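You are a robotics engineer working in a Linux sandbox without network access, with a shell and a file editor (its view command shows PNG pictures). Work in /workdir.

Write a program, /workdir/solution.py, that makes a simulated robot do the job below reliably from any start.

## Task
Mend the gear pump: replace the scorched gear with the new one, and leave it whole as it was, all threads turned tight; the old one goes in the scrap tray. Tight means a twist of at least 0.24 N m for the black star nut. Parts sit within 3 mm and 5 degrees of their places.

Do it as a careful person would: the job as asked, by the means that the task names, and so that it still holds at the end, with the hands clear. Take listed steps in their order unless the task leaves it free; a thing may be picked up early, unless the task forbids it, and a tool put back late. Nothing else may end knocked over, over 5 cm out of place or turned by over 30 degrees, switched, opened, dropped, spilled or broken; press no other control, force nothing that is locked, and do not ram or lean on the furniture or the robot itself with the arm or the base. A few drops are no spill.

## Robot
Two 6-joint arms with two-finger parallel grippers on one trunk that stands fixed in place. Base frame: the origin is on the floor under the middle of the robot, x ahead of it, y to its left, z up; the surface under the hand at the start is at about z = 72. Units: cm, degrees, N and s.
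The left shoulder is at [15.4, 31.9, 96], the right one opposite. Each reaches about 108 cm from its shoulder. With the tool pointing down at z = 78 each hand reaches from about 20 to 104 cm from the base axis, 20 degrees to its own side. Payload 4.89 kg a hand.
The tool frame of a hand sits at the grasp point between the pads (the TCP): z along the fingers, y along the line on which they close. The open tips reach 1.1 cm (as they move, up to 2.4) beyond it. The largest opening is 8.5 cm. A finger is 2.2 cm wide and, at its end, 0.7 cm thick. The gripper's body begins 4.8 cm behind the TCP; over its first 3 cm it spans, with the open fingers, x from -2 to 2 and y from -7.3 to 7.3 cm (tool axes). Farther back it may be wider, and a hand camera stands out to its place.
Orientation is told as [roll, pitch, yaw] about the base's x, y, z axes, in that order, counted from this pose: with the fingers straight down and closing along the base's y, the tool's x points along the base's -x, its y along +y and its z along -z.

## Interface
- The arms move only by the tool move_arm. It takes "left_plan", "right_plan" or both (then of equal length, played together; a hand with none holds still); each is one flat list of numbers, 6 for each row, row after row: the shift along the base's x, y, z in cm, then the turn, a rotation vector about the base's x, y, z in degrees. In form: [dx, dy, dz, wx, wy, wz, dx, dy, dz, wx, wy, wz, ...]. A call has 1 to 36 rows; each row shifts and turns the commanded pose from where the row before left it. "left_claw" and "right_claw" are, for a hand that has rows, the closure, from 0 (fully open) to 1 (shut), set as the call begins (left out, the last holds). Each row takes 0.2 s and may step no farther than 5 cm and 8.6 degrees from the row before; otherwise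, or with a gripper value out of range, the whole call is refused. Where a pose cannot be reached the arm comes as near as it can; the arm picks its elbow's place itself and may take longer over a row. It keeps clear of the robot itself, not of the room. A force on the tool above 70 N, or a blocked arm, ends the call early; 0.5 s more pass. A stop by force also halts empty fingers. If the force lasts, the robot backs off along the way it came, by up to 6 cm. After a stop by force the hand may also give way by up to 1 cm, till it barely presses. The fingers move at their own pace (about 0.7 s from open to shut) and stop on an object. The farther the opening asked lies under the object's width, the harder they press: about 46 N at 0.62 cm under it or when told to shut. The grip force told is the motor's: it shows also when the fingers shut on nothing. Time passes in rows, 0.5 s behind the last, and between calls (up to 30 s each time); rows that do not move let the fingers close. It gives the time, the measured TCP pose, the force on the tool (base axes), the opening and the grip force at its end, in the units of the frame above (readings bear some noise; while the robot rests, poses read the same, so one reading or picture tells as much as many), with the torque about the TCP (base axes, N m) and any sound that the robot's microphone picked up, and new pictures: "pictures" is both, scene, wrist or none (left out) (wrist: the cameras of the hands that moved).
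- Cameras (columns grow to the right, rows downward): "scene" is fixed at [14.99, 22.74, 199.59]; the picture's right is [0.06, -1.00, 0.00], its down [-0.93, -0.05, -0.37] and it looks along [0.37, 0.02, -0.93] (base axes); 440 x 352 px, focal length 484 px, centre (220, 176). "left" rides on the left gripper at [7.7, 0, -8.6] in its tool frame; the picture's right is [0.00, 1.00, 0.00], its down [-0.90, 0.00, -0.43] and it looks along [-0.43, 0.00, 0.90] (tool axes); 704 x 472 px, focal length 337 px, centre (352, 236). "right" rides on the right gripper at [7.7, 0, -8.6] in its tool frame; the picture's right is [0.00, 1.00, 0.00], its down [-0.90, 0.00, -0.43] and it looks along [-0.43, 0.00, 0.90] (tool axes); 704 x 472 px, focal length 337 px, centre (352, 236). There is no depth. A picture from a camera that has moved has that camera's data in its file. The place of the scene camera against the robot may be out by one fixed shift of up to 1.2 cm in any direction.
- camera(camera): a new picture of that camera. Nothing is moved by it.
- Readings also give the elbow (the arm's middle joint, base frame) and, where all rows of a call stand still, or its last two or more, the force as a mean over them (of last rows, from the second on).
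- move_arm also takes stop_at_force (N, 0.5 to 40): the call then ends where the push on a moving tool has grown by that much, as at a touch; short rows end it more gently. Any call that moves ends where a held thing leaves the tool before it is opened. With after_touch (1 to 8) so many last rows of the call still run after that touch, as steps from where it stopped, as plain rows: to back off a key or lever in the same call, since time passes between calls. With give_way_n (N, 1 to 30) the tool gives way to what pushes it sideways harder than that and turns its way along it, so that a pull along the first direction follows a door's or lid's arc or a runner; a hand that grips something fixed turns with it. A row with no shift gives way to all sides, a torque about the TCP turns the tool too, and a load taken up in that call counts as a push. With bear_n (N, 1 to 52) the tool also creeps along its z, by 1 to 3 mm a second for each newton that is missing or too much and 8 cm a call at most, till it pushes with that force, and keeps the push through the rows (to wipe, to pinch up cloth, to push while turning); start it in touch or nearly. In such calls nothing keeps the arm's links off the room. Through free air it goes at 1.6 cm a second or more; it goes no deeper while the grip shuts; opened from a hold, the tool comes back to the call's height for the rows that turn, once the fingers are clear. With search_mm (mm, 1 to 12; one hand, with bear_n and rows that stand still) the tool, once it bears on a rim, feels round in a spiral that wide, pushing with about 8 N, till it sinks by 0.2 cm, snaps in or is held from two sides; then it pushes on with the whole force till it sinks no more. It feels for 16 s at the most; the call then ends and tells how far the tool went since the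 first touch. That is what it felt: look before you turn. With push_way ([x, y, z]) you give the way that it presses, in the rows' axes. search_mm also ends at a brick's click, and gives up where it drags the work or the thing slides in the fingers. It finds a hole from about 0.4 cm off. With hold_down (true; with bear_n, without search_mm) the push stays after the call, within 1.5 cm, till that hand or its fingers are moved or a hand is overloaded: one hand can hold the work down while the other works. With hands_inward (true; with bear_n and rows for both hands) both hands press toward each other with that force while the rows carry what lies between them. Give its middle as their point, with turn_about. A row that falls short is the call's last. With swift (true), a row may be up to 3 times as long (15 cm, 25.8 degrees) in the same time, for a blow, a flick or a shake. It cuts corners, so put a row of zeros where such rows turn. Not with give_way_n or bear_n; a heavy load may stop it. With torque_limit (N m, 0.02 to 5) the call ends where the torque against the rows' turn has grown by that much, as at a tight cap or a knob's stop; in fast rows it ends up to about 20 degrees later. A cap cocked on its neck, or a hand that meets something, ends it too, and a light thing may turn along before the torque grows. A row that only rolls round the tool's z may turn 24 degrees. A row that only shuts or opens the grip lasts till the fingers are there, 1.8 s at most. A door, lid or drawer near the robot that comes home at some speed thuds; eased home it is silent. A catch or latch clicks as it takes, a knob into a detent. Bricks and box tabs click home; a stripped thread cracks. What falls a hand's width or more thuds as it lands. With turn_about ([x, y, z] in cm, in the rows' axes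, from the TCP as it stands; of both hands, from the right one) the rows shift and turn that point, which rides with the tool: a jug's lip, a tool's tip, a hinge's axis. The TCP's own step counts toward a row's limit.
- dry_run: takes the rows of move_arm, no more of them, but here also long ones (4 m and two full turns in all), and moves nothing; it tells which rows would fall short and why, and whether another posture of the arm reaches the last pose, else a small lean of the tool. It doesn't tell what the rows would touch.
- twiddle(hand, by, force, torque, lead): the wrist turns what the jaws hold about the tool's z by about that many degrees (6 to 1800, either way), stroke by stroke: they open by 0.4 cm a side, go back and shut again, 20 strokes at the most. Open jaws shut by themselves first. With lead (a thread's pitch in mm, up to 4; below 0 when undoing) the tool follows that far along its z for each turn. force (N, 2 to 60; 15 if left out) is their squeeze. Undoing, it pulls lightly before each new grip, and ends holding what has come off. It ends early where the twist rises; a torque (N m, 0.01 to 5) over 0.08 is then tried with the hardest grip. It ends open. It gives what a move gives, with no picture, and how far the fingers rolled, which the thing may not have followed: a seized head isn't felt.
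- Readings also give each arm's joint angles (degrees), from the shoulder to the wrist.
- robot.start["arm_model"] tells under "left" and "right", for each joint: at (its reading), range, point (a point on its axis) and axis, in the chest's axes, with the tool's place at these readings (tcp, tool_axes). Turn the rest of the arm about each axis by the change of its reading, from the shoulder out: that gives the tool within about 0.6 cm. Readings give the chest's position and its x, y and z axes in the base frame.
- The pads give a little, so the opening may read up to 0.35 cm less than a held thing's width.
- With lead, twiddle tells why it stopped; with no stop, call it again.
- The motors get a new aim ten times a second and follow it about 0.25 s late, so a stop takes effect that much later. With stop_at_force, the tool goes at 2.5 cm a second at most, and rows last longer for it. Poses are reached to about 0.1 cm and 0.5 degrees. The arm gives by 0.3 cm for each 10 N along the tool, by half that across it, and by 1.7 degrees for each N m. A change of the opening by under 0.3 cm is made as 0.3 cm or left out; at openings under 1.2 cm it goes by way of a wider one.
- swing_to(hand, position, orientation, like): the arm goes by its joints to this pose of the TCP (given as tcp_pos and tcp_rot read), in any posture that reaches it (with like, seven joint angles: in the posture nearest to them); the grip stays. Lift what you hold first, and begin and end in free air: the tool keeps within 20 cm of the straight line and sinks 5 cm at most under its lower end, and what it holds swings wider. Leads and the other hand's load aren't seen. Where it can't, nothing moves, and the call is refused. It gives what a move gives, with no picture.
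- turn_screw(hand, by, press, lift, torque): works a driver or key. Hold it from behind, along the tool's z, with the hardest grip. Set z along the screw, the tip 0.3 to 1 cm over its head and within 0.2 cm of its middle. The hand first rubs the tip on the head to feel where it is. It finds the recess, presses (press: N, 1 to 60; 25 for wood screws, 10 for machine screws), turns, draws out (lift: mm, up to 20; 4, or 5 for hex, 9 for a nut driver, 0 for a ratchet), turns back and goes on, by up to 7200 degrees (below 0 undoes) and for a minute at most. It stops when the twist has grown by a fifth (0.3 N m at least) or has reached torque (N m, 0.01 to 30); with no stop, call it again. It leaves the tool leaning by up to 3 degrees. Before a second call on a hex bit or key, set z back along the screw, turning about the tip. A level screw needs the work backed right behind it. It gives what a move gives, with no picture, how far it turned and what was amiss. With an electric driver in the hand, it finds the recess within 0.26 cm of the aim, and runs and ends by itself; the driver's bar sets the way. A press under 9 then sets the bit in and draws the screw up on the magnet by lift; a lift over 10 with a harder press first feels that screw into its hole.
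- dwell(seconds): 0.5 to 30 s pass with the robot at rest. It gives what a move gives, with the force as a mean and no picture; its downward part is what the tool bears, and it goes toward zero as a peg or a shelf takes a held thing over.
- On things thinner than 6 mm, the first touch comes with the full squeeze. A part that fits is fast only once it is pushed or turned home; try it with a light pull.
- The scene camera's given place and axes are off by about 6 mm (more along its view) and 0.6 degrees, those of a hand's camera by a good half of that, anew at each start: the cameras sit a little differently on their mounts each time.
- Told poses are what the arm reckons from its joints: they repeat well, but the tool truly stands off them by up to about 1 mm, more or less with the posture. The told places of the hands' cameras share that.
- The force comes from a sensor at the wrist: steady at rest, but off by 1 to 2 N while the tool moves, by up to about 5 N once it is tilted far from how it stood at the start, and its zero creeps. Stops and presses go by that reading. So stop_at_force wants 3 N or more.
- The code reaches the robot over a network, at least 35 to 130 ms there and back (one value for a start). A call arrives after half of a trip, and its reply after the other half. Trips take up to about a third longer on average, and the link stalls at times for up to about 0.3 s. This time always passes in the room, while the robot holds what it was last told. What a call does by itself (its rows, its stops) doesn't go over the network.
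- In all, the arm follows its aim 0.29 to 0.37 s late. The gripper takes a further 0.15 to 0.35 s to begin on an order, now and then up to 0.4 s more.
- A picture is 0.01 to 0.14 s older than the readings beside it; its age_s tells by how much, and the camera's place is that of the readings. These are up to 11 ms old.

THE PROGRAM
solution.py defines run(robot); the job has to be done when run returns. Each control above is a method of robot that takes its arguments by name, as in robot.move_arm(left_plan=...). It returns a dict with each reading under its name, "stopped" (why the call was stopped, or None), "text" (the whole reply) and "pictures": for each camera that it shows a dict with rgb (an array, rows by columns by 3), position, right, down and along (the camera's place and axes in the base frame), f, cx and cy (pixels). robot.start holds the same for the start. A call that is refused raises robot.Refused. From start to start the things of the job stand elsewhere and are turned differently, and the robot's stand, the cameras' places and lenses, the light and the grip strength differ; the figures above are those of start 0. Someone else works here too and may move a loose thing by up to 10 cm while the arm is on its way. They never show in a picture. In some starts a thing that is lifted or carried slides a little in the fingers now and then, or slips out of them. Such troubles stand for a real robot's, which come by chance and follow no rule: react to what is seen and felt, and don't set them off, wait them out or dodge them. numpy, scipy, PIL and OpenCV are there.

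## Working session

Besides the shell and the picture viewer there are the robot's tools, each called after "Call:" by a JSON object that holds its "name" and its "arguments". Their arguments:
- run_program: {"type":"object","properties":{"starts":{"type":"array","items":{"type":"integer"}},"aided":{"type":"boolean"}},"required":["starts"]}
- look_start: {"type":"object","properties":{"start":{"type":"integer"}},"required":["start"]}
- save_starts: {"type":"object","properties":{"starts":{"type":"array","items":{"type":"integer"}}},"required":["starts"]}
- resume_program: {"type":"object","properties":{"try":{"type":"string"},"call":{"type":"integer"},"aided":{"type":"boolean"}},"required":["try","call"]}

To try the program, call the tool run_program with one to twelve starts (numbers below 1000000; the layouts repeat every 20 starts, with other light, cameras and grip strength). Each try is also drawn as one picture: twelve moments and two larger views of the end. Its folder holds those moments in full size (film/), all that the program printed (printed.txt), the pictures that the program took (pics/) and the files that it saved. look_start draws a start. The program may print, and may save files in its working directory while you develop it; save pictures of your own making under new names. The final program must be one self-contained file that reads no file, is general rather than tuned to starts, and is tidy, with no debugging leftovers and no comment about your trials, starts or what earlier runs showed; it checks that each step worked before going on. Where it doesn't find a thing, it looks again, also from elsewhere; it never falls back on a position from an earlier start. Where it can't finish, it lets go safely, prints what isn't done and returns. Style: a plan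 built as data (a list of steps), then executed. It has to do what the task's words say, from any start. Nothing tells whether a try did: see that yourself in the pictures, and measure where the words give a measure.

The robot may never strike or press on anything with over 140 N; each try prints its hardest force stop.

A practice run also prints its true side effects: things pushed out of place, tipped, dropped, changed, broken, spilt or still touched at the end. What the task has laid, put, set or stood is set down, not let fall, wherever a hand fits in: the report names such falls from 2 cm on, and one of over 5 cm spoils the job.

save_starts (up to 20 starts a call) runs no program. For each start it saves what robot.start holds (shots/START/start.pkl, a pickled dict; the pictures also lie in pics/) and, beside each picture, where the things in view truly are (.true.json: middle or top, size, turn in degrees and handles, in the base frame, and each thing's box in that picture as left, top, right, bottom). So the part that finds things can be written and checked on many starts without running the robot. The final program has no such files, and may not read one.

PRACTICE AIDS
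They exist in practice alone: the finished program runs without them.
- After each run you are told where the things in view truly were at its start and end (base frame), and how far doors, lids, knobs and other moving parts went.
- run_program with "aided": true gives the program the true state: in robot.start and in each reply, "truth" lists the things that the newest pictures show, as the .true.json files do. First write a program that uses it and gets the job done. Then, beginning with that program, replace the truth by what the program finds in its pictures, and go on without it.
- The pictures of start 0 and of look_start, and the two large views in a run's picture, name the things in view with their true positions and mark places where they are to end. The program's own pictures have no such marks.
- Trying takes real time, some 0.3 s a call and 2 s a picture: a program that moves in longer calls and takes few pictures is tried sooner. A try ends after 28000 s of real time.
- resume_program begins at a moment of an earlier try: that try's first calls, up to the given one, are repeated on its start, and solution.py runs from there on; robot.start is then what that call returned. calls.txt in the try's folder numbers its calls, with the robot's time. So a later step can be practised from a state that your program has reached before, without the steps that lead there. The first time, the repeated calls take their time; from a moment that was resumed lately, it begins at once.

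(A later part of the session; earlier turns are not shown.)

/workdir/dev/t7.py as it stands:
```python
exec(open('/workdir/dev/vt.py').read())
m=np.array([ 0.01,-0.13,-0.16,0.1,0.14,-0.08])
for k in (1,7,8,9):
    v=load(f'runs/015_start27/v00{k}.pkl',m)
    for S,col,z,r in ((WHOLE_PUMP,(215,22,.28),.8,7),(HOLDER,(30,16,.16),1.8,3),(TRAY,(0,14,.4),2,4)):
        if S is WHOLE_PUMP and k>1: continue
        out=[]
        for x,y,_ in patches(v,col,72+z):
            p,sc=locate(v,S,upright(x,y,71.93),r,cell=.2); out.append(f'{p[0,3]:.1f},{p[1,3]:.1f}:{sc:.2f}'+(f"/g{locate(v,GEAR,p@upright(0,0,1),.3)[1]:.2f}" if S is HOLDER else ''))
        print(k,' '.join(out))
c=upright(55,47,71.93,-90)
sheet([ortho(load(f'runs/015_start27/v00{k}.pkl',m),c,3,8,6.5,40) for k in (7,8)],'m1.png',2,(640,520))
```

```bash
cd /workdir && sed -n 1,460p src/p4_job.py
```

```text
# ---------------------------------------------------------------- the job

BENCH_Z = 72.0  # about; the pictures of the pump give the exact height
GOOD, LOOSE = 0.5, 0.35  # agreement from which a large thing, or a part in any attitude, counts as seen
BLUE, RED, WOOD = (215, 22, 0.28), (0, 14, 0.4), (30, 16, 0.16)
IN_HOLDER, IN_TRAY, JUST_ABOVE = upright(0, 0, 1.0), upright(0, 0, 0.4), upright(0, 0, 0.1)
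GEAR_SEATS = [upright(side * SHAFT_X, 0, GEAR_Z) for side in SIDES]
BY_THE_TEETH = (3.7, (0.8, 2.4))  # a gear's width there, and between which heights
PITCH = 0.125  # of the studs' thread
SEATED_TWIST, TIGHT_TWIST, PROOF_TWIST = 0.25, 0.5, 0.34
REST = (30, -62, 106)  # of the right hand
LOOKOUTS = [(38, 22, 112), (38, 2, 112), (38, 42, 112), (52, 22, 112), (30, 12, 108)]
CALIBRATION_VIEWS = [((0, 0, 20), (0, 0, 0)), ((0, 3, 16), (0, 25, 0)), ((0, -2, 16), (0, -15, 0)),
                     ((0, 0, 16), (0, 0, 90)), ((0, 0, 16), (0, 0, -90))]
SURVEY_VIEWS = [((-4, 14, 34), (0, 15, 0)), ((-4, -14, 34), (0, 15, 0)), ((2, 0, 36), (0, 25, 0)),
                ((14, -7, 34), (0, 22, 0)), ((14, 11, 34), (0, 22, 0))]
GEAR_VIEWS = [(0, 0, -90), (0, 0, 0), (0, 15, 0)]
PROBES = [(0, 0), (0, 0), *[(r * np.cos(a), r * np.sin(a)) for r, count in ((0.11, 6), (0.22, 10))
                            for a in np.linspace(0, 2 * np.pi, count, endpoint=False)]]


@dataclass
class Part:
    """A thing that is handled."""
    name: str
    shape: Shape
    frame: Wireframe
    size: tuple  # half its length, half its width, its height
    width: float  # between the pads
    opening: float  # of the jaws around it
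    band: tuple  # heights between which the pads hold it
    grasp: float  # height of the TCP
    seat: np.ndarray = None  # its pose on the pump
    entry: float = 0.0  # height above the seat at which it first meets the pump
    place: np.ndarray = None  # its pose when last seen; None while that is unknown
    spot: np.ndarray = None  # the pose that is kept free for it on the bench
    doubtful: bool = False  # whether it may lie otherwise than its pose tells, even upside down
    fallen: bool = False  # whether it has yet to be taken up after a fall
    misses: tuple = ()  # poses of the hand from which it could not be taken where it lies now

    @property
    def flat(self):
        return self.shape.period == 180

    @property
    def waist(self):
        return sum(self.band) / 2

    @property
    def good(self):
        """The agreement from which it counts as seen."""
        return 0.55 if self.flat else 0.42

    @property
    def parking(self):
        """Where it is best put down, counted from the pump: heavy parts off its ends, light ones out of their way."""
        return [(-3, 19), (-3, -19)] if self.flat else [(14, 6)]

    @property
    def tips(self):
        """The angles from upright at which it can lie at rest."""
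        return (0, 32, 117) if self.shape is GEAR else (0, 90, 180)

    @property
    def solid(self):
        return (0, 0, *self.size[:2], 0.6, 0, self.size[2])

    @property
    def solids(self):
        return GEAR_SOLIDS if self.shape is GEAR else [self.solid]

    @property
    def level(self):
        return tilt_of(self.place) < 0.2

    def fits(self, hand, width, band):
        """Whether the pads get hold of it from a pose in its own frame, while the rest of the hand stays off it."""
        core = (0, 0, self.size[0] - 0.6, 3, 0, *band) if self.flat else post(0, 0.6, *band)
        pads = moved(hand, cloud((0, 0, 1.1, 0, 0, -finger_reach(width), 0), 0.2))
        points = moved(hand, hand_points(width + 0.5))
        return distance_to(core, pads).min() < -0.3 and all(
            distance_to(solid, points).min() > 0.1 for solid in [*self.shape.solids, (*self.solid[:6], self.band[0])])


@dataclass
class Grasp:
    """A way to take a part. Only from a plain one can it be fitted; after any other it is put down first."""
    hand: np.ndarray
    opening: float
    width: float
    plain: bool = False
    rest: np.ndarray = None  # how the part is put down, counted from its spot
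    yaw: float = 0.0  # of the hand as it does so
    lying: np.ndarray = None  # the part's pose, rolled so that the jaws shut along its y
    cost: float = 0.0


def all_parts():
    nut = (NUT, LOOSE_NUT, (1.7, 1.7, 2.1), 3.25, 4.6, (0.9, 2.1), 3.2)
    gear = (GEAR, LOOSE_GEAR, (1.9, 1.9, 5.0), 1.2, 3.5, (2.4, 5.0), 5.2)
    cover = (COVER, LOOSE_COVER, (5.8, 2.6, 2.6), 5.2, 7.4, (0, 2.2), 2.6)
    plate = (PLATE, LOOSE_PLATE, (6.0, 2.9, 0.8), 5.8, 7.4, (0, 0.8), 2.15)
    return {part.name: part for part in (
        Part("wear plate", *plate, upright(0, 0, PLATE_Z), STUD_Z - PLATE_Z),
        Part("cover", *cover, upright(0, 0, COVER_Z), STUD_Z - COVER_Z),
        Part("first nut", *nut, upright(-STUD_X, 0, NUT_Z), 1.3),
        Part("second nut", *nut, upright(STUD_X, 0, NUT_Z), 1.3),
        Part("drive gear", *gear),
        Part("scorched gear", *gear),
        Part("new gear", *gear, entry=PLATE_Z - GEAR_Z))}


class Scene:
    """What is known of the bench and the things on it, and where that leaves room for the hand."""

    def __init__(self, arm):
        self.arm = arm
        self.parts = all_parts()
        self.bench_z = BENCH_Z
        self.pump = self.tray = self.holder = self.bench = None

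    def obstacles(self, but=None, spots=False):
        """Pose and solid of every known thing but one part, and on request of the spots that are kept free."""
        things = [(self.pump, [BASE, *BODY, *STUDS]), (self.tray, TRAY_WALLS), (self.holder, HOLDER.solids[:1])]
        for part in self.parts.values():
            if part is not but:
                things += [(part.place, part.solids), (part.spot if spots else None, [part.solid])]
        return [(where, solid) for where, solids in things if where is not None for solid in solids]

    def clearance(self, part, points, spots=False):
        """How far each point is from the nearest known thing but this part."""
        return np.min([distance_to(solid, moved(np.linalg.inv(where), points))
                       for where, solid in self.obstacles(part, spots)], axis=0)

    def highest(self, but):
        return max(moved(where, cloud(solid, 99))[:, 2].max() for where, solid in self.obstacles(but))

    def in_open_air(self, hand, points):
        """Whether points of the hand keep off whatever stands round the bare bench, and the arm behind it too."""
        depth = self.bench.beyond(points)
        doubtful = points[points[:, 2] - self.bench_z < 3 * (depth - 1)] * (1, 1, 0) + (0, 0, self.bench_z + 0.4)
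        return ((self.clearance(None, doubtful) < 4).all() and hand[0, 2] > -0.45
                and moved(hand, (0, 0, WRIST_Z))[1] < max(self.tray[1, 3], self.holder[1, 3]) + 3)

    def could_lie(self, part, poses, slack):
        """At which of many poses a part could rest: on the bench or near a thing, in neither, and not in its twin."""
        rim = part.frame.hull
        points = (rim @ poses[:, :3, :3].transpose(0, 2, 1) + poses[:, None, :3, 3]).reshape(-1, 3)
        apart = np.minimum(self.clearance(part, points), points[:, 2] - self.bench_z)
        for socket in (self.pump @ part.seat, self.holder @ IN_HOLDER) if part.shape is GEAR else ():
            apart[distance_to(SOCKET, moved(np.linalg.inv(socket), points)) < 0] = 0
        nearest, middles = apart.reshape(len(poses), len(rim)).min(axis=1), poses[:, :3] @ (*part.frame.middle, 1)
        possible = (np.abs(nearest - 1.3) < 1.3 + slack) & (middles[:, 0] > self.bench.front - 2)
        for twin in self.parts.values():
            if twin is not part and twin.shape is part.shape and twin.place is not None:
                possible &= np.linalg.norm(middles - moved(twin.place, twin.frame.middle), axis=1) > 2
        return possible

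    def levelled(self, part, found):
        """A fitted pose, made exact if the part stands level on the bench, in the holder or on the pump."""
        if part.shape is PLATE and found[2, 2] < 0:
            found = found @ part.frame.flip
        if tilt_of(found) < (3 if part.flat else 8):
            x, y, z = found[:3, 3]
            if part.shape is NUT and np.linalg.norm((x, y) - moved(self.pump, part.seat[:3, 3])[:2]) < 0.4:
                return upright(x, y, z, turn_of(found)[2])
            for height in (0, IN_HOLDER[2, 3], GEAR_Z) if part.shape is GEAR else (0, part.seat[2, 3]):
                if abs(z - self.bench_z - height) < 0.28:
                    return upright(x, y, self.bench_z + height, turn_of(found)[2])
        return found

    def on_pump(self, part):
        x, y, z = moved(np.linalg.inv(self.pump) @ part.place, (0, 0, part.waist))
        return abs(x) < 7 and abs(y) < 4 and z > 5

    def off_seat(self, part):
        """How far an upright part is beside its seat, and how far above it."""
        shift = part.place[:3, 3] - moved(self.pump, part.seat[:3, 3])
        return (np.linalg.norm(shift[:2]) if part.level else np.inf), shift[2]

    def on_stud(self, part):
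        return part.shape is NUT and self.off_seat(part)[0] < 0.4

    def seated(self, part):
        beside, above = self.off_seat(part)
        return beside < 0.25 and abs(above) < 0.3

    def in_tray(self, part):
        x, y, z = moved(np.linalg.inv(self.tray) @ part.place, (0, 0, part.size[2] / 2))
        return abs(x) < 5.5 and abs(y) < 4 and z < 3.5

    # ---- room for the hand

    def usual_yaw(self, part):
        return 0.0 if part.shape is NUT else wrap(turn_of(self.pump)[2] + 90, 180) - 90

    def is_free(self, part, spot, spots):
        """Whether a pose on the bench is bare, leaves room for the hand, and is within the arm's reach."""
        ground = moved(spot, cloud((0, 0, part.size[0] + 1.5, part.opening / 2 + 1.5, 0, 0.3, 0.3), 0.7))
        if not self.bench.is_bare(ground).all() or self.clearance(part, ground, spots).min() < 1.3:
            return False
        hand = spot @ upright(0, 0, part.grasp)
        points = moved(hand, hand_points(part.opening))
        return self.clearance(part, points, spots).min() > 1 and self.in_open_air(hand, points) and self.arm.reaches(hand)

    def free_spots(self, part):
        """Poses on the bench, some way apart, at which a part can be put down; those kept for others come last."""
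        given = [] if part.spot is None or not self.is_free(part, part.spot, True) else [part.spot]
        yield from given
        shifts = sorted(product(range(-30, 31, 2), range(-34, 35, 2)),
                        key=lambda shift: np.hypot(*np.subtract(part.parking, shift).T).min())
        for spots, (x, y) in product((True, False), shifts):
            spot = upright(self.pump[0, 3] + x, self.pump[1, 3] + y, self.bench_z, self.usual_yaw(part))
            if all(np.linalg.norm(spot - other) > 5 for other in given) and self.is_free(part, spot, spots):
                given.append(spot)
                yield spot

    def keep_spot(self, part):
        part.spot = next(self.free_spots(part), None)
        if part.spot is None:
            raise Trouble(f"there is no room to put the {part.name} down")

    def has_room(self, part, hand, grasp):
        """Whether the hand can come to a pose along its own axis and shut there, touching nothing else."""
        low, high = self.arm.yaw_range
        if tilt_of(hand) > 56 or not low < turn_of(hand)[2] < high or any(
                np.linalg.norm((hand - miss) * (3, 3, 3, 1)) < 1 for miss in part.misses):
            return False
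        stages = [(grasp.width, 0), (grasp.opening, 0), (grasp.opening, 2), (grasp.opening, 4)]
        points = moved(hand, np.vstack([hand_points(gap) + (0, 0, back) for gap, back in stages]))
        return (points[:, 2].min() > self.bench_z and self.clearance(part, points).min() > 0.1
                and self.in_open_air(hand, points))

    def plain_grasp(self, part):
        """The grasp from straight above at the middle of a level part."""
        yaw = usual = self.usual_yaw(part)
        if part.flat:
            yaw += wrap(turn_of(part.place)[2] - usual, 180)
            yaw += 180 * (yaw < self.arm.yaw_range[0])
        return Grasp(upright(*moved(part.place, (0, 0, part.grasp)), yaw), part.opening, part.width, True, np.eye(4), usual)

    def is_handy(self, part):
        """Whether a part lies so that it can be taken with the plain grasp."""
        if not part.level:
            return False
        grasp = self.plain_grasp(part)
        return self.on_stud(part) or (part.shape is GEAR and self.on_pump(part)) or self.has_room(part, grasp.hand, grasp)

    def other_grasps(self, part, lying, leans=(0, 20, 37, 45, 53)):
        """The ways to take a part that lies at a pose, across its y or, if that stands up, across its z."""
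        (length, across, third), holds = lying[:3, :3].T, [(part.width, part.band)] + [BY_THE_TEETH] * (part.shape is GEAR)
        if abs(across[2]) > 0.75:
            across, third, holds = third, across, [(part.size[2], (0, part.size[2]))]
        for y, (width, band) in product((across, -across), holds):
            z = np.array([0, 0, 1]) - y[2] * y
            z, base = z / np.linalg.norm(z), np.eye(4)
            base[:3, :3] = np.column_stack([np.cross(y, z), y, z])
            square = wrap(-np.degrees(np.arctan2(length @ z, length @ base[:3, 0])), 90)
            shifts = np.arange(-3, 4) * 1.5 if part.flat else (0, 0.4, 0.8)
            for lean, shift, back in product({square, *leans, *np.negative(leans)}, shifts, np.arange(6) / 5):
                hand = base @ pose((0, 0, 0), (0, lean, 0))
                up = hand[:3, 2]
                hand[:3, 3] = (moved(lying, (0, 0, sum(band) / 2)) + (part.grasp - part.waist) * up
                               + shift * np.copysign(1, up @ length) * length + back * np.copysign(1, up @ third) * third)
                for play in (1.8, 0.9) if part.fits(np.linalg.inv(lying) @ hand, width, band) else ():
                    cost = (3 * abs(shift) / part.size[0] + abs(lean - square) / 20 + abs(lean) / 45 + 3 * back - play / 2
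                            + abs(turn_of(hand)[2] - self.usual_yaw(part)) / 180)
                    grasp = Grasp(hand, width + play, width, lying=lying, cost=cost)
                    if self.has_room(part, hand, grasp):
                        yield grasp
                        break

    def rests(self, part, spot, tip):
        """The poses in which a part can lie on a spot, tipped by an angle."""
        for spin, side in product(range(0, 360, 180 if part.flat and not tip else 90), SIDES if tip else (1,)):
            rest = pose((0, 0, 0), (0, side * tip, spin))
            rest[:3, 3] -= *moved(rest, part.frame.middle)[:2], moved(rest, part.frame.points)[:, 2].min()
            yield spot @ rest

    def leads_on(self, part, spot, rest):
        """Whether a part that lies at a pose on a spot can be taken and put down there nearer to upright."""
        shifts = [other @ np.linalg.inv(rest) for tip in part.tips if tip < tilt_of(rest) - 1
                  for other in self.rests(part, spot, tip)]
        return any(self.has_room(part, JUST_ABOVE @ shift @ grasp.hand, grasp)
                   and self.arm.reaches(grasp.hand) and self.arm.reaches(shift @ grasp.hand)
                   for grasp in self.other_grasps(part, rest, (20, 45)) for shift in shifts)

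    def choose_grasp(self, part):
        """The plain grasp, or else another; round parts are taken with level jaws if there is room for that."""
        if self.is_handy(part):
            return self.plain_grasp(part)
        square, _, level = np.degrees(np.arctan2(part.place[:3, 1], part.place[:3, 0]))
        if part.flat:
            choices = [[0]]
        elif abs(part.place[2, 2]) > 0.9:
            choices = [[level, *(square + np.arange(0, 180, 30))], square + np.arange(15, 180, 30)]
        else:
            choices = [[level], *[[level + aside, level - aside] for aside in range(15, 90, 15)]]
        for rolls in choices:
            grasps = [grasp for roll in rolls for grasp in self.other_grasps(part, part.place @ upright(0, 0, 0, roll))]
            grasp = self.first_useful(part, sorted(grasps, key=lambda grasp: grasp.cost))
            if grasp:
                return grasp
        return None

    def first_useful(self, part, grasps):
        """The first grasp with which a part can be put down nearer to upright, or where that can be done next."""
        spots = list(islice(self.free_spots(part), 20)) if grasps else []
        for tip, look_ahead, spot in product(part.tips, (True, False), spots):
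            nearer, elsewhere = tip < max(1, tilt_of(part.place) - 30), np.linalg.norm((spot - part.place)[:2, 3]) > 3
            useful = tip > 0 and (nearer or elsewhere) if look_ahead else nearer
            rests = list(self.rests(part, spot, tip)) if useful else []
            for grasp in grasps:
                hands = [(rest, rest @ np.linalg.inv(grasp.lying) @ grasp.hand) for rest in rests]
                for rest, hand in sorted(hands, key=lambda pair: abs(turn_of(pair[1])[2] - turn_of(grasp.hand)[2])):
                    if not self.has_room(part, JUST_ABOVE @ hand, grasp):
                        continue
                    if look_ahead and not self.leads_on(part, spot, rest):
                        rests = [other for other in rests if other is not rest]
                    elif self.arm.reaches(grasp.hand) and self.arm.reaches(hand):
                        part.spot, grasp.yaw = spot, turn_of(hand)[2]
                        grasp.rest = np.linalg.inv(spot) @ rest @ np.linalg.inv(grasp.lying) @ part.place
                        return grasp
        return None

    def way_out(self, part, headings):
        """A pose of the shut hand on top of a hemmed-in part, and the shift that best draws it into the open."""
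        rim, (x, y, _) = moved(part.place, part.frame.hull), moved(part.place, part.frame.middle)

        def room(shift):
            stages = [rim + share * shift for share in (0.25, 0.5, 1)]
            return sum(min(self.clearance(part, points).min(), 2) + self.bench.is_bare(points).mean() for points in stages)

        shifts = sorted((moved(upright(0, 0, 0, heading), (4, 0, 0)) for heading in headings), key=room, reverse=True)
        for shift, yaw in product(shifts[:6], sorted(range(-165, 166, 15), key=abs)):
            hands = [upright(*(x, y, rim[:, 2].max() + 2) + share * shift, yaw) for share in (0, 0.5, 1)]
            if all(self.has_room(part, hand, Grasp(hand, 0, 0)) and self.arm.reaches(hand) for hand in hands):
                return hands[0], shift
        raise Trouble(f"the fingers cannot get at the {part.name}")


class Job(Scene):
    """The looking and handling that the steps are made of, and the steps themselves."""

    def __init__(self, robot):
        super().__init__(Arm(robot, "left"))
        self.robot = robot
        self.rng = np.random.default_rng(0)
        self.mount = np.zeros(6)
        self.first_views = None  # of the bench, before anything was touched
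        self.at_a_loss = False  # whether the last survey, from the usual places, did not show what was sought
        self.held = self.grasp = self.grip = None  # the part in the hand, how it was taken, and its pose in the hand
        self.aloft = False  # whether the hand alone bears that part

    # ---- looking

    def look(self):
        picture = self.robot.camera(camera="left")["pictures"]["left"]
        view = View(picture, self.mount, self.arm.hand, self.arm.gap)
        if self.bench is not None:
            view.screens.append((BODY, self.pump))
        return view

    def spot_by_colour(self, view, shape, colour, z, radius, near, within):
        """The best match of a shape standing on the bench, among the patches of its colour at a height."""
        fits = [locate(view, shape, upright(x, y, self.bench_z), radius, cell=0.2)
                for x, y, _ in patches(view, colour, self.bench_z + z) if np.hypot(x - near[0], y - near[1]) < within]
        return max(fits, key=lambda fit: fit[1], default=(None, 0.0))

    def find_pump(self):
        for place in LOOKOUTS:
            self.arm.go(place, (0, 10, 0), gap=Arm.WIDEST)
            pump, score = self.spot_by_colour(self.look(), WHOLE_PUMP, BLUE, 0.8, 7, (0, 0), 110)
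            if score > GOOD:
                self.pump = pump
                return
        raise Trouble("the pump is not to be seen")

    def measure_pump(self):
        """See the pump from several sides, and fit its pose together with the camera's mount."""
        self.find_pump()
        views = []
        for shift, turn in CALIBRATION_VIEWS:
            self.arm.go(moved(self.pump, shift), turn)
            views.append(self.look())
            if len(views) == 1:
                self.pump, _ = locate(views[0], WHOLE_PUMP, self.pump, 2.5, 10)

        def layout(x):
            for view in views:
                view.set_mount(x[:6])
            return [(view, WHOLE_PUMP, upright(*x[6:])) for view in views]

        x = refine(layout, [0] * 6 + [*self.pump[:3, 3], turn_of(self.pump)[2]],
                   [0.3] * 3 + [0.35] * 3 + [1, 1, 1, 3], (16, 12, 8, 6, 4, 3, 2, 1.5, 1.5))
        if min(view.agreement(shape, where)[0] for view, shape, where in layout(x)) < GOOD:
            raise Trouble("the views of the pump do not agree")
        self.mount, self.pump, self.bench_z = x[:6], upright(*x[6:]), x[8]
        for part in self.parts.values():
            if part.seat is not None:
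                part.place = self.pump @ part.seat
        self.parts["drive gear"].place, self.parts["scorched gear"].place = (self.pump @ seat for seat in GEAR_SEATS)

    def survey(self):
        """Look over the bench, from other places after a failure, and note where the tray and the holder stand."""
        views, tray, holder = [], (self.tray, GOOD), (self.holder, 0.78)
        middle, stray = self.pump[:3, 3], self.rng.uniform((0, -4, -5), (4, 4, 0)) * self.at_a_loss
        self.at_a_loss = not self.at_a_loss
        for shift, turn in SURVEY_VIEWS:
            with suppress(OutOfReach):
                self.travel(middle + shift + stray, turn, gap=Arm.WIDEST)
            views.append(self.look())
            tray = max(tray, self.spot_by_colour(views[-1], TRAY, RED, 2.0, 4, middle, 40), key=lambda fit: fit[1])
            holder = max(holder, self.spot_by_colour(views[-1], HOLDER, WOOD, 1.8, 3, middle, 40), key=lambda fit: fit[1])
        self.tray, self.holder = tray[0], holder[0]
        return views

    def map_bench(self):
        """Map the bare bench, and choose a spot on it for each part that has to come off."""
        self.first_views = self.survey()
        if self.tray is None or self.holder is None:
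            raise Trouble("the tray or the gear's holder is not to be seen")
        self.bench, self.at_a_loss = Bench(self.pump[:3, 3], self.first_views), False
        self.parts["new gear"].place = self.holder @ IN_HOLDER
        for part in self.parts.values():
            if part.seat is not None:
                self.keep_spot(part)

    def find_tray(self):
        for shift, turn in [((0, 0, 17), self.arm.turn), ((2, 0, 27), (0, 5, 0)), ((-4, -8, 30), (0, 15, 0))]:
            self.travel(self.tray[:3, 3] + shift, turn)
            tray, score = self.spot_by_colour(self.look(), TRAY, RED, 2.0, 4, self.tray[:3, 3], 20)
            if score > GOOD - 0.1:
                self.tray = tray
                return
        raise Trouble("the scrap tray is not to be seen")

    def inspect_gears(self):
        """Tell which gear in the open pump is the scorched one."""
        drive, scorched, new = (self.parts[f"{kind} gear"] for kind in ("drive", "scorched", "new"))
        for turn in GEAR_VIEWS:
            self.travel(moved(self.pump, (0, 0, 16)), turn)
            view = self.look()
            places, scores = zip(*[locate(view, GEAR, self.pump @ seat, 0.3) for seat in GEAR_SEATS])
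            brown = [redness(view, place) for place in places]
            if min(scores) > scorched.good and abs(brown[0] - brown[1]) > 0.06:
                drive.place, scorched.place = (places[k] for k in np.argsort(brown))
                scorched.seat = new.seat = GEAR_SEATS[np.argmax(brown)]
                return
        raise Trouble("the scorched gear cannot be told from the other")

    def inspect_pocket(self):
        """See that the pocket is empty, and how the new gear has to be turned to mesh with the other."""
        gear = self.parts["new gear"]
        x = gear.seat[0, 3]
        for turn in GEAR_VIEWS:
            self.travel(moved(self.pump, (0, 0, 16)), turn)
            view = self.look()
            other, score = locate(view, GEAR, self.pump @ upright(-x, 0, GEAR_Z), 0.3)
            if score > GOOD and view.agreement(OPEN_PUMP, self.pump)[0] > GOOD:
```

```bash
cd /workdir && sed -n 461,890p src/p4_job.py
```

```text
                gear.seat = upright(x, 0, GEAR_Z, GEAR.period / 2 - turn_of(np.linalg.inv(self.pump) @ other)[2])
                return
        raise Trouble("the drive gear is not to be seen")

    def see_nut(self, nut):
        """Note how high a nut stands on its stud; returns whether it is there."""
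        view, seat, rise = self.look(), self.pump @ nut.seat, 0.4
        eye = view.camera[:3, 3]
        for radius in (1.0, 0.3):
            found, score = locate(view, NUT, seat @ upright(0, 0, rise), radius)
            ray = moved(found, (0, 0, 2.1)) - eye
            rise = eye[2] + ray[2] * ((seat[:2, 3] - eye[:2]) @ ray[:2]) / (ray[:2] @ ray[:2]) - 2.1 - seat[2, 3]
        if score > nut.good:
            nut.place = upright(*moved(seat, (0, 0, rise)), turn_of(found)[2])
        return score > nut.good

    def look_down_on(self, part):
        """Hover over a level part with open jaws and note where exactly it is; returns whether it is there."""
        hand = self.plain_grasp(part).hand
        self.travel(hand[:3, 3] + (0, 0, 6), turn_of(hand), gap=part.opening)
        if self.on_stud(part):
            return self.see_nut(part)
        found, score = locate(self.look(), part.shape, part.place, 2.0, 15 if part.flat else 180)
        if score > part.good + 0.07:
            part.place = found
        return score > part.good + 0.07

    def look_round(self, part, guess):
        """See a part slantwise from three sides and note how it lies; returns whether it is there."""
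        middle = moved(guess, (0, 0, part.waist))
        views, z = [], max(middle[2] + 12, self.highest(None) + 2.5)
        for yaw in (0, 115, -125):
            for aside, back in product((0, 3, -3, 6, -6, 9, -9), (9, 6, 3, 0)):
                hand = upright(*middle[:2], z, yaw) @ upright(-back, aside, 0)
                if self.in_open_air(hand, moved(hand, hand_points(Arm.WIDEST))) and self.arm.reaches(hand):
                    self.travel(hand[:3, 3], (0, 0, yaw), gap=Arm.WIDEST)
                    views.append(self.look())
                    break
        if len(views) < 2:
            return False
        close = (*middle[:2], moved(guess, part.frame.hull)[:, 2].min() + 0.5) + self.rng.normal(size=(15000, 3)) * (2, 2, 0.8)
        fits = self.make_out(part, views, np.vstack([self.places_round(middle, (-5, -5), (5, 5), 30000), close]), [guess])
        if not fits or fits[0][1] < LOOSE:
            return False
        flipped = [fits[0][0] @ part.frame.flip @ upright(0, 0, 0, part.shape.period * k / 4) for k in range(1 if part.flat else 4)]
        found, _ = max([fits[0], *(fit_freely(views, part.frame, start) for start in flipped)], key=lambda fit: fit[1])
        part.place, part.doubtful = self.levelled(part, found), False
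        return True

    def make_out(self, part, views, places, hints):
        """The likeliest poses of a part among the things that are known, each with its support."""
        for view in views:
            view.screens[1:] = [([solid], where) for where, solid in self.obstacles(part) if solid[6] - solid[5] > 1]
        return locate_loose(views, part.frame, places, hints, partial(self.could_lie, part), self.rng)

    def places_round(self, middle, low, high, count):
        """Random places between two corners, counted from a middle: on the bench, or on something that stands there."""
        heights = self.bench_z + self.rng.choice([0, 0, 2.5, STUD_Z], count) * self.rng.random(count)
        return np.c_[middle[:2] + self.rng.uniform(low, high, (count, 2)), heights]

    def search_for(self, part):
        """Survey the bench for a part that has been moved or has fallen: the likeliest poses, then its usual ones."""
        views, places = self.survey(), self.places_round(self.pump[:3, 3], (-21, -32), (21, 40), 600000)
        for view, earlier in zip(views, self.first_views):
            view.compare(earlier, self.bench_z)
            places = places[~view.is_stale(places) | (self.rng.random(len(places)) < 0.45)]
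        hints = [self.pump @ part.seat, *{"new gear": [self.holder @ IN_HOLDER],
                                          "scorched gear": [self.tray @ IN_TRAY]}.get(part.name, [])]
        return [found for found, score in self.make_out(part, views, places, hints) if score > LOOSE - 0.13] + hints

    def find(self, part):
        """See where exactly a part is."""
        if part.place is not None and not part.doubtful and self.is_handy(part) and self.look_down_on(part):
            return
        if part.place is None or not self.look_round(part, part.place):
            if not any(self.look_round(part, guess) for guess in self.search_for(part)):
                raise Trouble(f"the {part.name} is not to be seen")
        self.at_a_loss = False
        if self.is_handy(part):
            self.look_down_on(part)

    # ---- handling

    def travel(self, place, turn, gap=None):
        """Go to a pose by way of a height at which hand and load clear everything, and come down with care."""
        arm, load = self.arm, hand_points(0)
        if self.held:
            load = np.vstack([hand_points(self.grasp.width), moved(self.grip, cloud(self.held.solid, 99))])
        turns = [np.multiply(either, share) for either in (arm.turn, turn) for share in (0, 0.5, 1)]
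        clear = self.highest(self.held) - min(moved(pose((0, 0, 0), each), load)[:, 2].min() for each in turns) + 0.9
        if np.linalg.norm(arm.place[:2] - place[:2]) > 0.5 or np.abs(turn - arm.turn).max() > 5:
            if arm.place[2] < clear:
                arm.go((*arm.place[:2], clear), step=3.0)
            above = (*place[:2], max(clear, place[2]))
            if max(np.hypot(*arm.turn[:2]), np.hypot(*turn[:2])) > 26:
                arm.go(None, (0, 0, arm.turn[2]), angle=5.0)
                arm.go(above, (0, 0, turn[2]))
                arm.go(above, turn, angle=3.0)
            arm.go(above, turn, step=4.8, gap=gap)
        if place[2] < min(clear, arm.place[2]) - 0.1:
            arm.go(place, turn, step=0.5, gap=gap, stop_at_force=12)
        elif gap is not None or np.linalg.norm(arm.place - place) > 0.05:
            arm.go(place, turn, gap=gap)

    def hand_pose(self, goal, yaw):
        """Place and turn of the hand that put the held part at a goal, with the yaw nearest to the one given."""
        period = self.held.shape.period
        spin = wrap(yaw - turn_of(goal @ np.linalg.inv(self.grip))[2]) if self.grasp.plain else 0
        if self.held.shape is not NUT:
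            spin = period * round(spin / period)
        hand = goal @ upright(0, 0, 0, spin) @ np.linalg.inv(self.grip)
        turn = turn_of(hand)
        turn[2] = yaw + wrap(turn[2] - yaw)
        return hand[:3, 3], turn

    def pick(self, part):
        """Shut the jaws on a part that has just been seen."""
        grasp = self.choose_grasp(part)
        if grasp is None:
            if not self.on_pump(part):
                self.drag(part)
            raise Trouble(f"the {part.name} lay where the fingers had no room")
        place, turn = grasp.hand[:3, 3], turn_of(grasp.hand)
        self.travel(moved(grasp.hand, (0, 0, 5)), turn, gap=grasp.opening)
        if self.arm.feel(place, 6, step=0.4):
            part.misses += (grasp.hand,)
            raise Trouble(f"the fingers met something on their way to the {part.name}")
        grip = np.linalg.inv(self.arm.hand) @ part.place
        if grasp.plain:
            found, score = locate(self.look(), part.shape, part.place, 0.6, 4 if part.flat else 8)
            if score < part.good or np.linalg.norm(found[:2, 3] - place[:2]) > 0.35:
                raise Trouble(f"the {part.name} is not between the fingers")
            x, _, z = moved(np.linalg.inv(self.arm.hand), found[:3, 3])
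            grip = upright(x, 0, z, 0 if part.flat else turn_of(found)[2] - turn[2])
        self.held, self.grasp, self.grip = part, grasp, grip
        self.arm.set_gap(0)
        self.check_held()

    def drag(self, part):
        """Draw a part on the bench away from its neighbours, with the shut finger tips pressed on it."""
        hand, shift = self.way_out(part, self.rng.uniform(0, 360, 20))
        self.travel(hand[:3, 3] + (0, 0, 2), turn_of(hand), gap=0)
        part.doubtful, part.misses = True, ()
        if self.arm.lower(hand[2, 3] - 0.8, 4):
            self.arm.move(self.arm.place - (0, 0, 0.3))
            self.arm.feel(self.arm.place + shift, 20)
        self.arm.go(self.arm.place + (0, 0, 3), step=1.0)

    def holds(self):
        """Whether the jaws are shut on the part, and on nothing besides."""
        return -0.5 < self.arm.gap - self.grasp.width < 0.18

    def check_held(self):
        if not self.holds():
            raise Trouble(f"the {self.held.name} is not in the hand")

    def see_grip(self):
        """Note how the part sits in the hand now; returns whether that could be seen."""
        self.check_held()
        grip, score = locate_in_hand(self.look(), self.held.shape if self.grasp.plain else self.held.frame, self.grip)
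        if score > self.held.good - 0.07:
            self.grip = grip
        return score > self.held.good - 0.07

    def lift(self):
        """Draw the held part straight off what it sits on."""
        height = self.bench_z + STUD_Z + 0.3 - (self.arm.hand @ self.grip)[2, 3] if self.on_pump(self.held) else 2.0
        if self.arm.feel(self.arm.place + (0, 0, np.clip(height, 0.5, 4.6)), 20, step=0.5):
            raise Trouble(f"the {self.held.name} does not come away")
        self.aloft = True
        self.check_held()

    def release(self):
        """Open the jaws and draw the hand back along its axis."""
        self.held.fallen, self.held.misses, self.held, self.aloft = False, (), None, False
        self.arm.set_gap(self.grasp.opening)
        self.arm.go(moved(pose(self.arm.place, self.arm.turn), (0, 0, 6)), step=1.5)

    def set_down(self, goal):
        """Carry the held part to a pose, lower it till it touches, and let go."""
        part = self.held
        place, turn = self.hand_pose(goal, self.grasp.yaw)
        self.travel(place + (0, 0, 3), turn)
        self.see_grip()
        place, turn = self.hand_pose(goal, turn[2])
        self.arm.go(place + (0, 0, 3), turn, step=0.5, stop_at_force=12)
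        if not (self.arm.lower(place[2] + 0.8, 5, step=0.5) or self.arm.lower(place[2] - 1.5, 4, step=0.15)):
            raise Trouble(f"the {part.name} meets nothing to rest on")
        self.check_held()
        if self.arm.place[2] > place[2] + 0.7 and self.see_grip():
            now, meant = (moved(where, cloud(part.solid, 99))[:, 2].min() for where in (self.arm.hand @ self.grip, goal))
            if now > meant + 0.7:
                self.bench.strike_off(moved(goal, cloud(part.solid, 0.2)))
                raise Trouble(f"something lies where the {part.name} was to go")
        part.place, part.doubtful = goal, not self.grasp.plain
        self.release()

    def insert(self, yaw, rest=0.0):
        """Lower the held part onto the pump till it is at most rest above its seat, trying round if it catches."""
        part = self.held
        seat = self.pump @ part.seat
        place, turn = self.hand_pose(seat, yaw)
        self.travel(place + (0, 0, part.entry + 0.8), turn)
        for x, y in PROBES:
            if not self.see_grip():
                break
            place, turn = self.hand_pose(upright(x, y, 0) @ seat, turn[2])
            self.arm.land(place + (0, 0, part.entry + 0.5), turn)
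            self.arm.lower(place[2] + rest - 0.45, 5)
            self.check_held()
            if self.arm.read("tcp_pos")[2] - place[2] < rest + 0.2:
                part.place, self.aloft = seat @ upright(0, 0, rest), False
                return
            self.arm.go((*self.arm.place[:2], place[2] + part.entry + 0.5), step=0.5)
        self.grasp.plain, self.grasp.rest = False, upright(0, 0, 0, turn_of(self.grip)[2])
        raise Trouble(f"the {part.name} needs a fresh grip")

    def recover(self):
        """Get into a state from which a step can begin again."""
        self.arm.play([np.zeros(6)] * 4)
        if self.held and not (self.aloft and self.holds()):
            if self.aloft or not self.grasp.plain:
                self.held.place, self.held.fallen = None, True
            self.held, self.aloft = None, False
            self.arm.set_gap(self.grasp.opening)
        if self.arm.place[2] < self.bench_z + 20:
            self.arm.move(moved(pose(self.arm.place, self.arm.turn), (0, 0, 4)), step=1.0)
            if not self.held:
                self.arm.move((*self.arm.place[:2], self.bench_z + 24), step=3.0)

    def let_go(self):
        """Leave whatever is still in the hand resting on something, and draw back."""
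        part = self.held
        if part:
            with suppress(Trouble):
                self.set_down(part.spot if self.on_pump(part) and part.spot is not None else part.place)
        if self.held:
            with suppress(Trouble):
                self.arm.lower(self.bench_z + 2, 5, step=0.5)
            self.aloft = False
        self.recover()

    # ---- the nuts

    def regrip(self, nut, rise, yaw):
        """Take the nut on its stud afresh, with the wrist wound to a yaw."""
        self.arm.set_gap(nut.opening)
        self.arm.roll(yaw, angle=22.0)
        self.arm.go(moved(self.pump @ nut.seat, (0, 0, nut.grasp + rise)), (0, 0, yaw))
        self.arm.set_gap(0)
        self.check_held()

    def nut_rise(self, nut):
        """Open the jaws and see how far the nut stands above its seat."""
        self.arm.set_gap(nut.opening)
        if not self.see_nut(nut):
            raise Trouble(f"the {nut.name} is not on its stud")
        return self.off_seat(nut)[1]

    def caught(self):
        """Whether the thread holds the nut in the hand against a light pull."""
        before = self.arm.read("ft_force")[2]
        self.arm.move(self.arm.place + (0, 0, 0.3), step=0.15)
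        if min(before, 0) - self.arm.read("ft_force")[2] < 3 and self.arm.read("ft_force")[2] > -4:
            return False
        self.arm.move(self.arm.place - (0, 0, 0.3), step=0.15)
        return True

    def unscrew(self, nut):
        low, high = self.arm.yaw_range
        rise = self.off_seat(nut)[1]
        for stroke in range(14):
            self.regrip(nut, rise, low)
            if self.arm.roll(high, PITCH, angle=22.0):
                raise Trouble(f"the {nut.name} does not turn")
            rise += PITCH * (high - low) / 360
            if rise > 0.6 and not self.caught():
                if self.arm.feel(self.arm.place + (0, 0, 1.2), 12, step=0.4):
                    raise Trouble(f"the {nut.name} is still on its thread")
                self.grip[:3, :3], self.grip[:2, 3] = np.eye(3), 0
                self.arm.roll(0)
                return
            if stroke % 2:
                rise = self.nut_rise(nut)
        raise Trouble(f"the {nut.name} does not come off")

    def screw_down(self, nut):
        low, high = self.arm.yaw_range
        rise = self.off_seat(nut)[1]
        for _ in range(14):
            if rise > 0.6:
                self.arm.move(self.arm.place - (0, 0, 0.1))
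            stopped = self.arm.roll(low, PITCH, angle=20.0 if rise > 0.25 else 10.0, torque_limit=SEATED_TWIST)
            rise = self.nut_rise(nut)
            if stopped and rise < 0.2:
                return
            self.regrip(nut, max(rise, 0.05), high)
        raise Trouble(f"the {nut.name} does not go down")

    # ---- the steps

    def clear_right_arm(self):
        right = Arm(self.robot, "right")
        right.go((*right.place[:2], max(right.place[2], REST[2])))
        right.go(REST, (0, 0, 0))

    def take_off(self, name):
        """Take a part off the pump and leave it lying handy on the bench."""
        part = self.parts[name]
        for _ in range(6):
            if not self.held:
                self.find(part)
                if self.is_handy(part) and not self.on_pump(part):
                    return
            self.keep_spot(part)
            if not self.held:
                self.pick(part)
                if self.on_stud(part):
                    self.unscrew(part)
                self.lift()
            self.set_down(part.spot @ self.grasp.rest)
        raise Trouble(f"the {name} does not come to lie on the bench")

    def scrap(self, name):
        """Set a part down in the tray. If it has fallen in by itself, it is taken up again where that can be done."""
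        part = self.parts[name]
        for _ in range(5):
            if not self.held:
                self.find(part)
                if self.in_tray(part) and not (part.fallen and len(part.misses) < 2 and self.choose_grasp(part)):
                    return
                self.pick(part)
                self.lift()
            if self.grasp.plain:
                self.find_tray()
            self.set_down(self.tray @ IN_TRAY if self.grasp.plain else part.spot @ self.grasp.rest)
        raise Trouble(f"the {name} does not get into the tray")

    def put_on(self, name):
        """Fetch a part and fit it to the pump."""
        part = self.parts[name]
        for _ in range(7):
            if not self.held:
                self.find(part)
                if self.seated(part) and not part.fallen:
                    return
                self.pick(part)
                if not self.on_stud(part):
                    self.lift()
            if not self.grasp.plain:
                self.keep_spot(part)
                self.set_down(part.spot @ self.grasp.rest)
                continue
            if part.shape is not NUT:
                self.insert(self.usual_yaw(part))
            else:
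                if self.aloft:
                    self.travel(moved(self.pump @ part.seat, (0, 0, part.grasp + 3.1)), (0, 0, 0))
                    self.arm.roll(self.arm.yaw_range[1])
                    self.insert(self.arm.turn[2], rest=0.8)
                self.screw_down(part)
            self.release()
        raise Trouble(f"the {name} does not come to sit in its place")

    def tighten(self, name):
        """Turn a nut till it resists firmly, and prove with a fresh grip that it holds the twist."""
        nut = self.parts[name]
        self.put_on(name)
        self.pick(nut)
        for _ in range(8):
            self.regrip(nut, 0, 70)
            self.arm.roll(-38, angle=3.0, torque_limit=TIGHT_TWIST)
            self.regrip(nut, 0, 70)
            if self.arm.roll(34, angle=2.0, torque_limit=PROOF_TWIST) and abs(self.nut_rise(nut)) < 0.2:
                self.release()
                return
        raise Trouble(f"the {name} does not get tight")

    def withdraw(self):
        self.travel(self.pump[:3, 3] + (-3, 0, 24), (0, 0, 0), gap=Arm.WIDEST)
        if self.look().agreement(WHOLE_PUMP, self.pump)[0] < GOOD - 0.05:
            raise Trouble("the pump does not look whole")


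PLAN = [
    ("move the right arm out of the way", Job.clear_right_arm),
    ("find and measure the pump", Job.measure_pump),
    ("map the bench", Job.map_bench),
    ("take off the first nut", Job.take_off, "first nut"),
    ("take off the second nut", Job.take_off, "second nut"),
    ("take off the cover", Job.take_off, "cover"),
    ("take off the wear plate", Job.take_off, "wear plate"),
    ("inspect the gears", Job.inspect_gears),
    ("put the scorched gear in the scrap tray", Job.scrap, "scorched gear"),
    ("inspect the empty pocket", Job.inspect_pocket),
    ("fit the new gear", Job.put_on, "new gear"),
    ("fit the wear plate", Job.put_on, "wear plate"),
    ("fit the cover", Job.put_on, "cover"),
    ("screw on the second nut", Job.put_on, "second nut"),
    ("screw on the first nut", Job.put_on, "first nut"),
    ("tighten the second nut", Job.tighten, "second nut"),
    ("tighten the first nut", Job.tighten, "first nut"),
    ("withdraw and check the pump", Job.withdraw),
]


def carry_out(job, words, action, *arguments):
    """Do one step of the plan, beginning anew after trouble; returns whether it is done."""
    for _ in range(8):
        try:
            action(job, *arguments)
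            return True
        except Trouble as trouble:
            print(f"Trouble with the step to {words}: {trouble}.")
            with suppress(Trouble):
                job.recover()
            if isinstance(trouble, Blocked):
                break
    return False


def run(robot):
    job = Job(robot)
    for number, step in enumerate(PLAN):
        if not carry_out(job, *step):
            with suppress(Trouble):
                job.let_go()
            print("Not done: " + "; ".join(words for words, *_ in PLAN[number:]) + ".")
            return
    print("The pump is mended.")
```

```bash
cd /workdir && cat dev/build.py dev/tail.py dev/ed.py; cat /tmp/t7.py; df -h /workdir | tail -1; du -sh runs
```

```text
import sys,glob
s="".join(open(f).read() for f in sorted(glob.glob('/workdir/src/p*.py'),key=lambda f:f.replace('_','!')))
if 'final' not in sys.argv: s+=open('/workdir/dev/tail.py').read()
for f in sys.argv[1:]:
    if f.endswith('.py'): s+=open(f).read()
open('/workdir/solution.py','w').write(s); compile(s,'solution.py','exec'); print(len(s.split('\n')),'lines')


# ======== DEV TAIL (not part of the final program) ========
import pickle as _pk, functools as _ft, time as _tm
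np.set_printoptions(suppress=True, precision=2, linewidth=250)
_log=open("log.txt","w",buffering=1); _S=dict(n=0,calls=0,depth=0,truth=[],job=None,prev={})
def _L(*a): print(" "*_S["depth"],*a,file=_log)
def _f(v):
    if isinstance(v,Part): return v.name
    if isinstance(v,Grasp): return f"G{_f(v.hand)} open{v.opening} plain={v.plain} rest{_f(v.rest)} yaw{v.yaw:.0f}"
    if isinstance(v,np.ndarray) and len(v)>50: return f"[{len(v)}]"
    if isinstance(v,np.random.Generator): return ""
    if isinstance(v,Shape): return [k for k,x in globals().items() if x is v][0]
    if isinstance(v,np.ndarray) and v.shape==(4,4): return f"<{v[:3,3]} {turn_of(v).round(1)}>"
    if isinstance(v,(tuple,list)): return "("+", ".join(_f(x) for x in v)+")"
    if isinstance(v,(float,np.floating)): return f"{v:.2f}"
    if isinstance(v,(Job,View)): return ""
    return str(v)[:90]
def _trace(fn,enter):
    @_ft.wraps(fn)
    def w(*a,**k):
        head=fn.__name__+"("+" ".join(_f(x) for x in a if not callable(x) or isinstance(x,Shape))+")"
        if enter: _L(">",head)
        _S["depth"]+=1; t=_tm.process_time(); q=_S.get("quiet"); _S["quiet"]=q or fn.__name__ in("locate_in_hand","locate_loose")
        try: r=fn(*a,**k)
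        except Exception as e: _S["depth"]-=1; _S["quiet"]=q; _L("!!",fn.__name__,repr(e)[:200]); raise
        _S["depth"]-=1; _S["quiet"]=q
        if not q and (r is not None or not enter): _L("=",head if not enter else fn.__name__,"->",_f(r),f"[{_tm.process_time()-t:.1f}s]" if _tm.process_time()-t>2 else "")
        return r
    return w
for _n,_v in list(vars(Job).items()):
    if callable(_v) and _n not in("__init__","look","usual_yaw","grasp_pose","hand_pose","check_held","holds","travel","see") and not _n.startswith(("is_","obst","clearance")): setattr(Job,_n,_trace(_v,True))
for _n in ("choose_grasp","keep_spot"): setattr(Scene,_n,_trace(getattr(Scene,_n),True))
PLAN=[(s[0],getattr(Job,s[1].__name__),*s[2:]) for s in PLAN]
for _n in [n for n in ("locate","locate_in_hand","redness","locate_loose","fit_freely") if n in globals()]: globals()[_n]=_trace(globals()[_n],False)
_NAMES={"first nut":"black star nut","second nut":"black star nut","cover":"gear pump cover","wear plate":"bronze wear plate"}
def _held(r):
    j=_S["job"]
    if not(j and j.held and r.get("truth") and "left_tcp_pos" in r): return ""
    H=pose(r["left_tcp_pos"],r["left_tcp_rot"]); c=[t for t in r["truth"] if t["name"]==_NAMES.get(j.held.name,j.held.name) and "centre" in t]
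    if not c: return "HELD unseen"
    t=min(c,key=lambda t:np.linalg.norm(t["centre"]-H[:3,3]))
    return f"HELD {moved(np.linalg.inv(H),t['centre'])} yaw {t['yaw']} tilt {t['tilt']}"
class _Robot:
    def __init__(s,r): s.r=r; s.start=r.start; s.Refused=r.Refused
    def __getattr__(s,name):
        def call(**k):
            r=getattr(s.r,name)(**k); _S["calls"]+=1
            if name=="camera":
                _S["n"]+=1; j=_S["job"]; p=dict(r["pictures"][k["camera"]]); p.update(truth=r.get("truth"),tcp=j.arm.read("tcp_pos"),rot=j.arm.read("tcp_rot"),gap=j.arm.gap,mount=j.mount,pump=j.pump,grip=j.grip,held=j.held and j.held.name)
                _pk.dump(p,open(f"v{_S['n']:03d}.pkl","wb")); _L(f"PIC v{_S['n']:03d} #{_S['calls']}")
                for t in r.get("truth") or []:
                    if "centre" in t and t["name"] in("wooden gear holder","scrap tray","gear pump leaflet"):
                        o=_S["prev"].get(t["name"]); _S["prev"][t["name"]]=t["centre"]
                        if o and np.linalg.norm(np.subtract(o,t["centre"]))>.3: _L("MOVED",t["name"],o,t["centre"])
            elif name!="dry_run":
                side="right" if "right_plan" in k else "left"
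                extra=[l[:160] for l in r["text"].split("\n") if not l.startswith(("left_","right_","chest","time_s","left joints","right joints"))]
                o=" ".join(f"{a[:6]}={_f(v)}" for a,v in k.items() if not a.endswith("plan"))
                _L(f"#{_S['calls']} t{r['time_s']:.0f} {name if name!='move_arm' else ''}{o} p{np.array(r[side+'_tcp_pos'])} r{np.array(r[side+'_tcp_rot'])} F{np.array(r[side+'_ft_force'])} Tz{r[side+'_torque'][2]} g{r[side+'_finger_gap']}/{r[side+'_grip_force']}",_held(r),*extra)
            return r
        return call
def _snap(j,tag):
    _S["snap"]=_S.get("snap",0)+1; _L(f"SNAP s{_S['snap']:02d} {tag} lastpic v{_S['n']:03d}")
    _pk.dump(dict(tag=tag,n=_S["n"],pump=j.pump,tray=j.tray,holder=j.holder,bench_z=j.bench_z,bench=vars(j.bench),yaw_range=j.arm.yaw_range,first=_S.get("first"),parts={k:(p.place,p.spot,p.seat) for k,p in j.parts.items()},truth=j.arm.reply.get("truth")),open(f"s{_S['snap']:02d}.pk","wb"))
def _wrap(cls,n,after):
    f=getattr(cls,n)
    def w(s,*a):
        if not after and not(n=="choose_grasp" and s.is_handy(a[0])): _snap(s,f"{n}:{a[0].name}")
        r=f(s,*a)
        if after: _S["first"]=_S["n"]
        return r
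    w.__name__=n; setattr(cls,n,w)
_wrap(Job,"search_for",0); _wrap(Scene,"choose_grasp",0); _wrap(Job,"map_bench",1)
PLAN=[(s[0],getattr(Job,s[1].__name__),*s[2:]) for s in PLAN]
_init=Job.__init__
def _init2(s,r): _S["job"]=s; _init(s,r)
Job.__init__=_init2
_run=run
def run(robot):
    try: _run(_Robot(robot))
    finally:
        j=_S["job"]; _L("END mount",j.mount,"pump",_f(j.pump)); _pk.dump((j.bench.bare,j.bench.corner) if j.bench else None,open("bench.pk","wb"))
def sub(f,a,b,n=1):
    s=open(f).read(); assert s.count(a)>=1,(f,a); assert n==0 or s.count(a)==n,(f,a,s.count(a)); open(f,'w').write(s.replace(a,b))
def between(f,a,b,new):
    s=open(f).read(); i=s.index(a); j=s.index(b,i) if b else len(s); open(f,'w').write(s[:i]+new+s[j:])
p0,p1,pb,p2,p3,p4=[f'/workdir/src/{n}.py' for n in('p0_head','p1_shapes','p1b_parts','p2_vision','p3_arm','p4_job')]
import sys; sys.argv=['x','src']; __name__='t'
exec(open('/workdir/dev/rl.py').read())
import re
seen=set(); tp=[]; fp=[]
for f in sorted(glob.glob('/workdir/runs/0[2-4]*/log.txt')):
    s=f.split('start')[1].split('/')[0]; T=open(f).read(); m=re.search(r'END mount .* pump <\[ *([\d.-]+) +([\d.-]+)',T)
    if s in seen or not m or '> find_pump' not in T: continue
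    seen.add(s); P=np.array([float(m[1]),float(m[2])]); p=pickle.load(open(os.path.dirname(f)+'/v001.pkl','rb')); v=View(p,np.zeros(6),pose(p['tcp'],p['rot']),float(p['gap']))
    C=[(np.array([float(a[1]),float(a[2])]),float(a[3]),float(a[4])) for a in re.finditer(r'= locate\( WHOLE_PUMP <[^>]*> 7\) -> \(<\[ *([\d.-]+) +([\d.-]+) +[\d.]+ *\] \[ *\S+ +\S+ +([\d.-]+) *\]>, ([\d.]+)\)',T.split('PIC v002')[0])]
    for xy,yaw,sc in C:
        st=upright(*xy,72,yaw); x=refine(lambda x:[(v,WHOLE_PUMP,st@upright(*x))],np.zeros(4),(.5,.5,1,3),(3,2,1.5)); a,sh=v.agreement(WHOLE_PUMP,st@upright(*x)); a*=min(1,sh/.4)
        e=np.linalg.norm(xy-P); (tp if e<1.5 else fp).append((round(a,2),sc,s,tuple((xy-P).round(1).tolist()),round(yaw),round(float(x[2]),1)))
print(len(seen)); print(*sorted(tp)[:10],sep='\n'); print(); print(*sorted(fp)[-10:],sep='\n')
/dev/vda        252G   12G   70G  14% /
9.8G	runs
```

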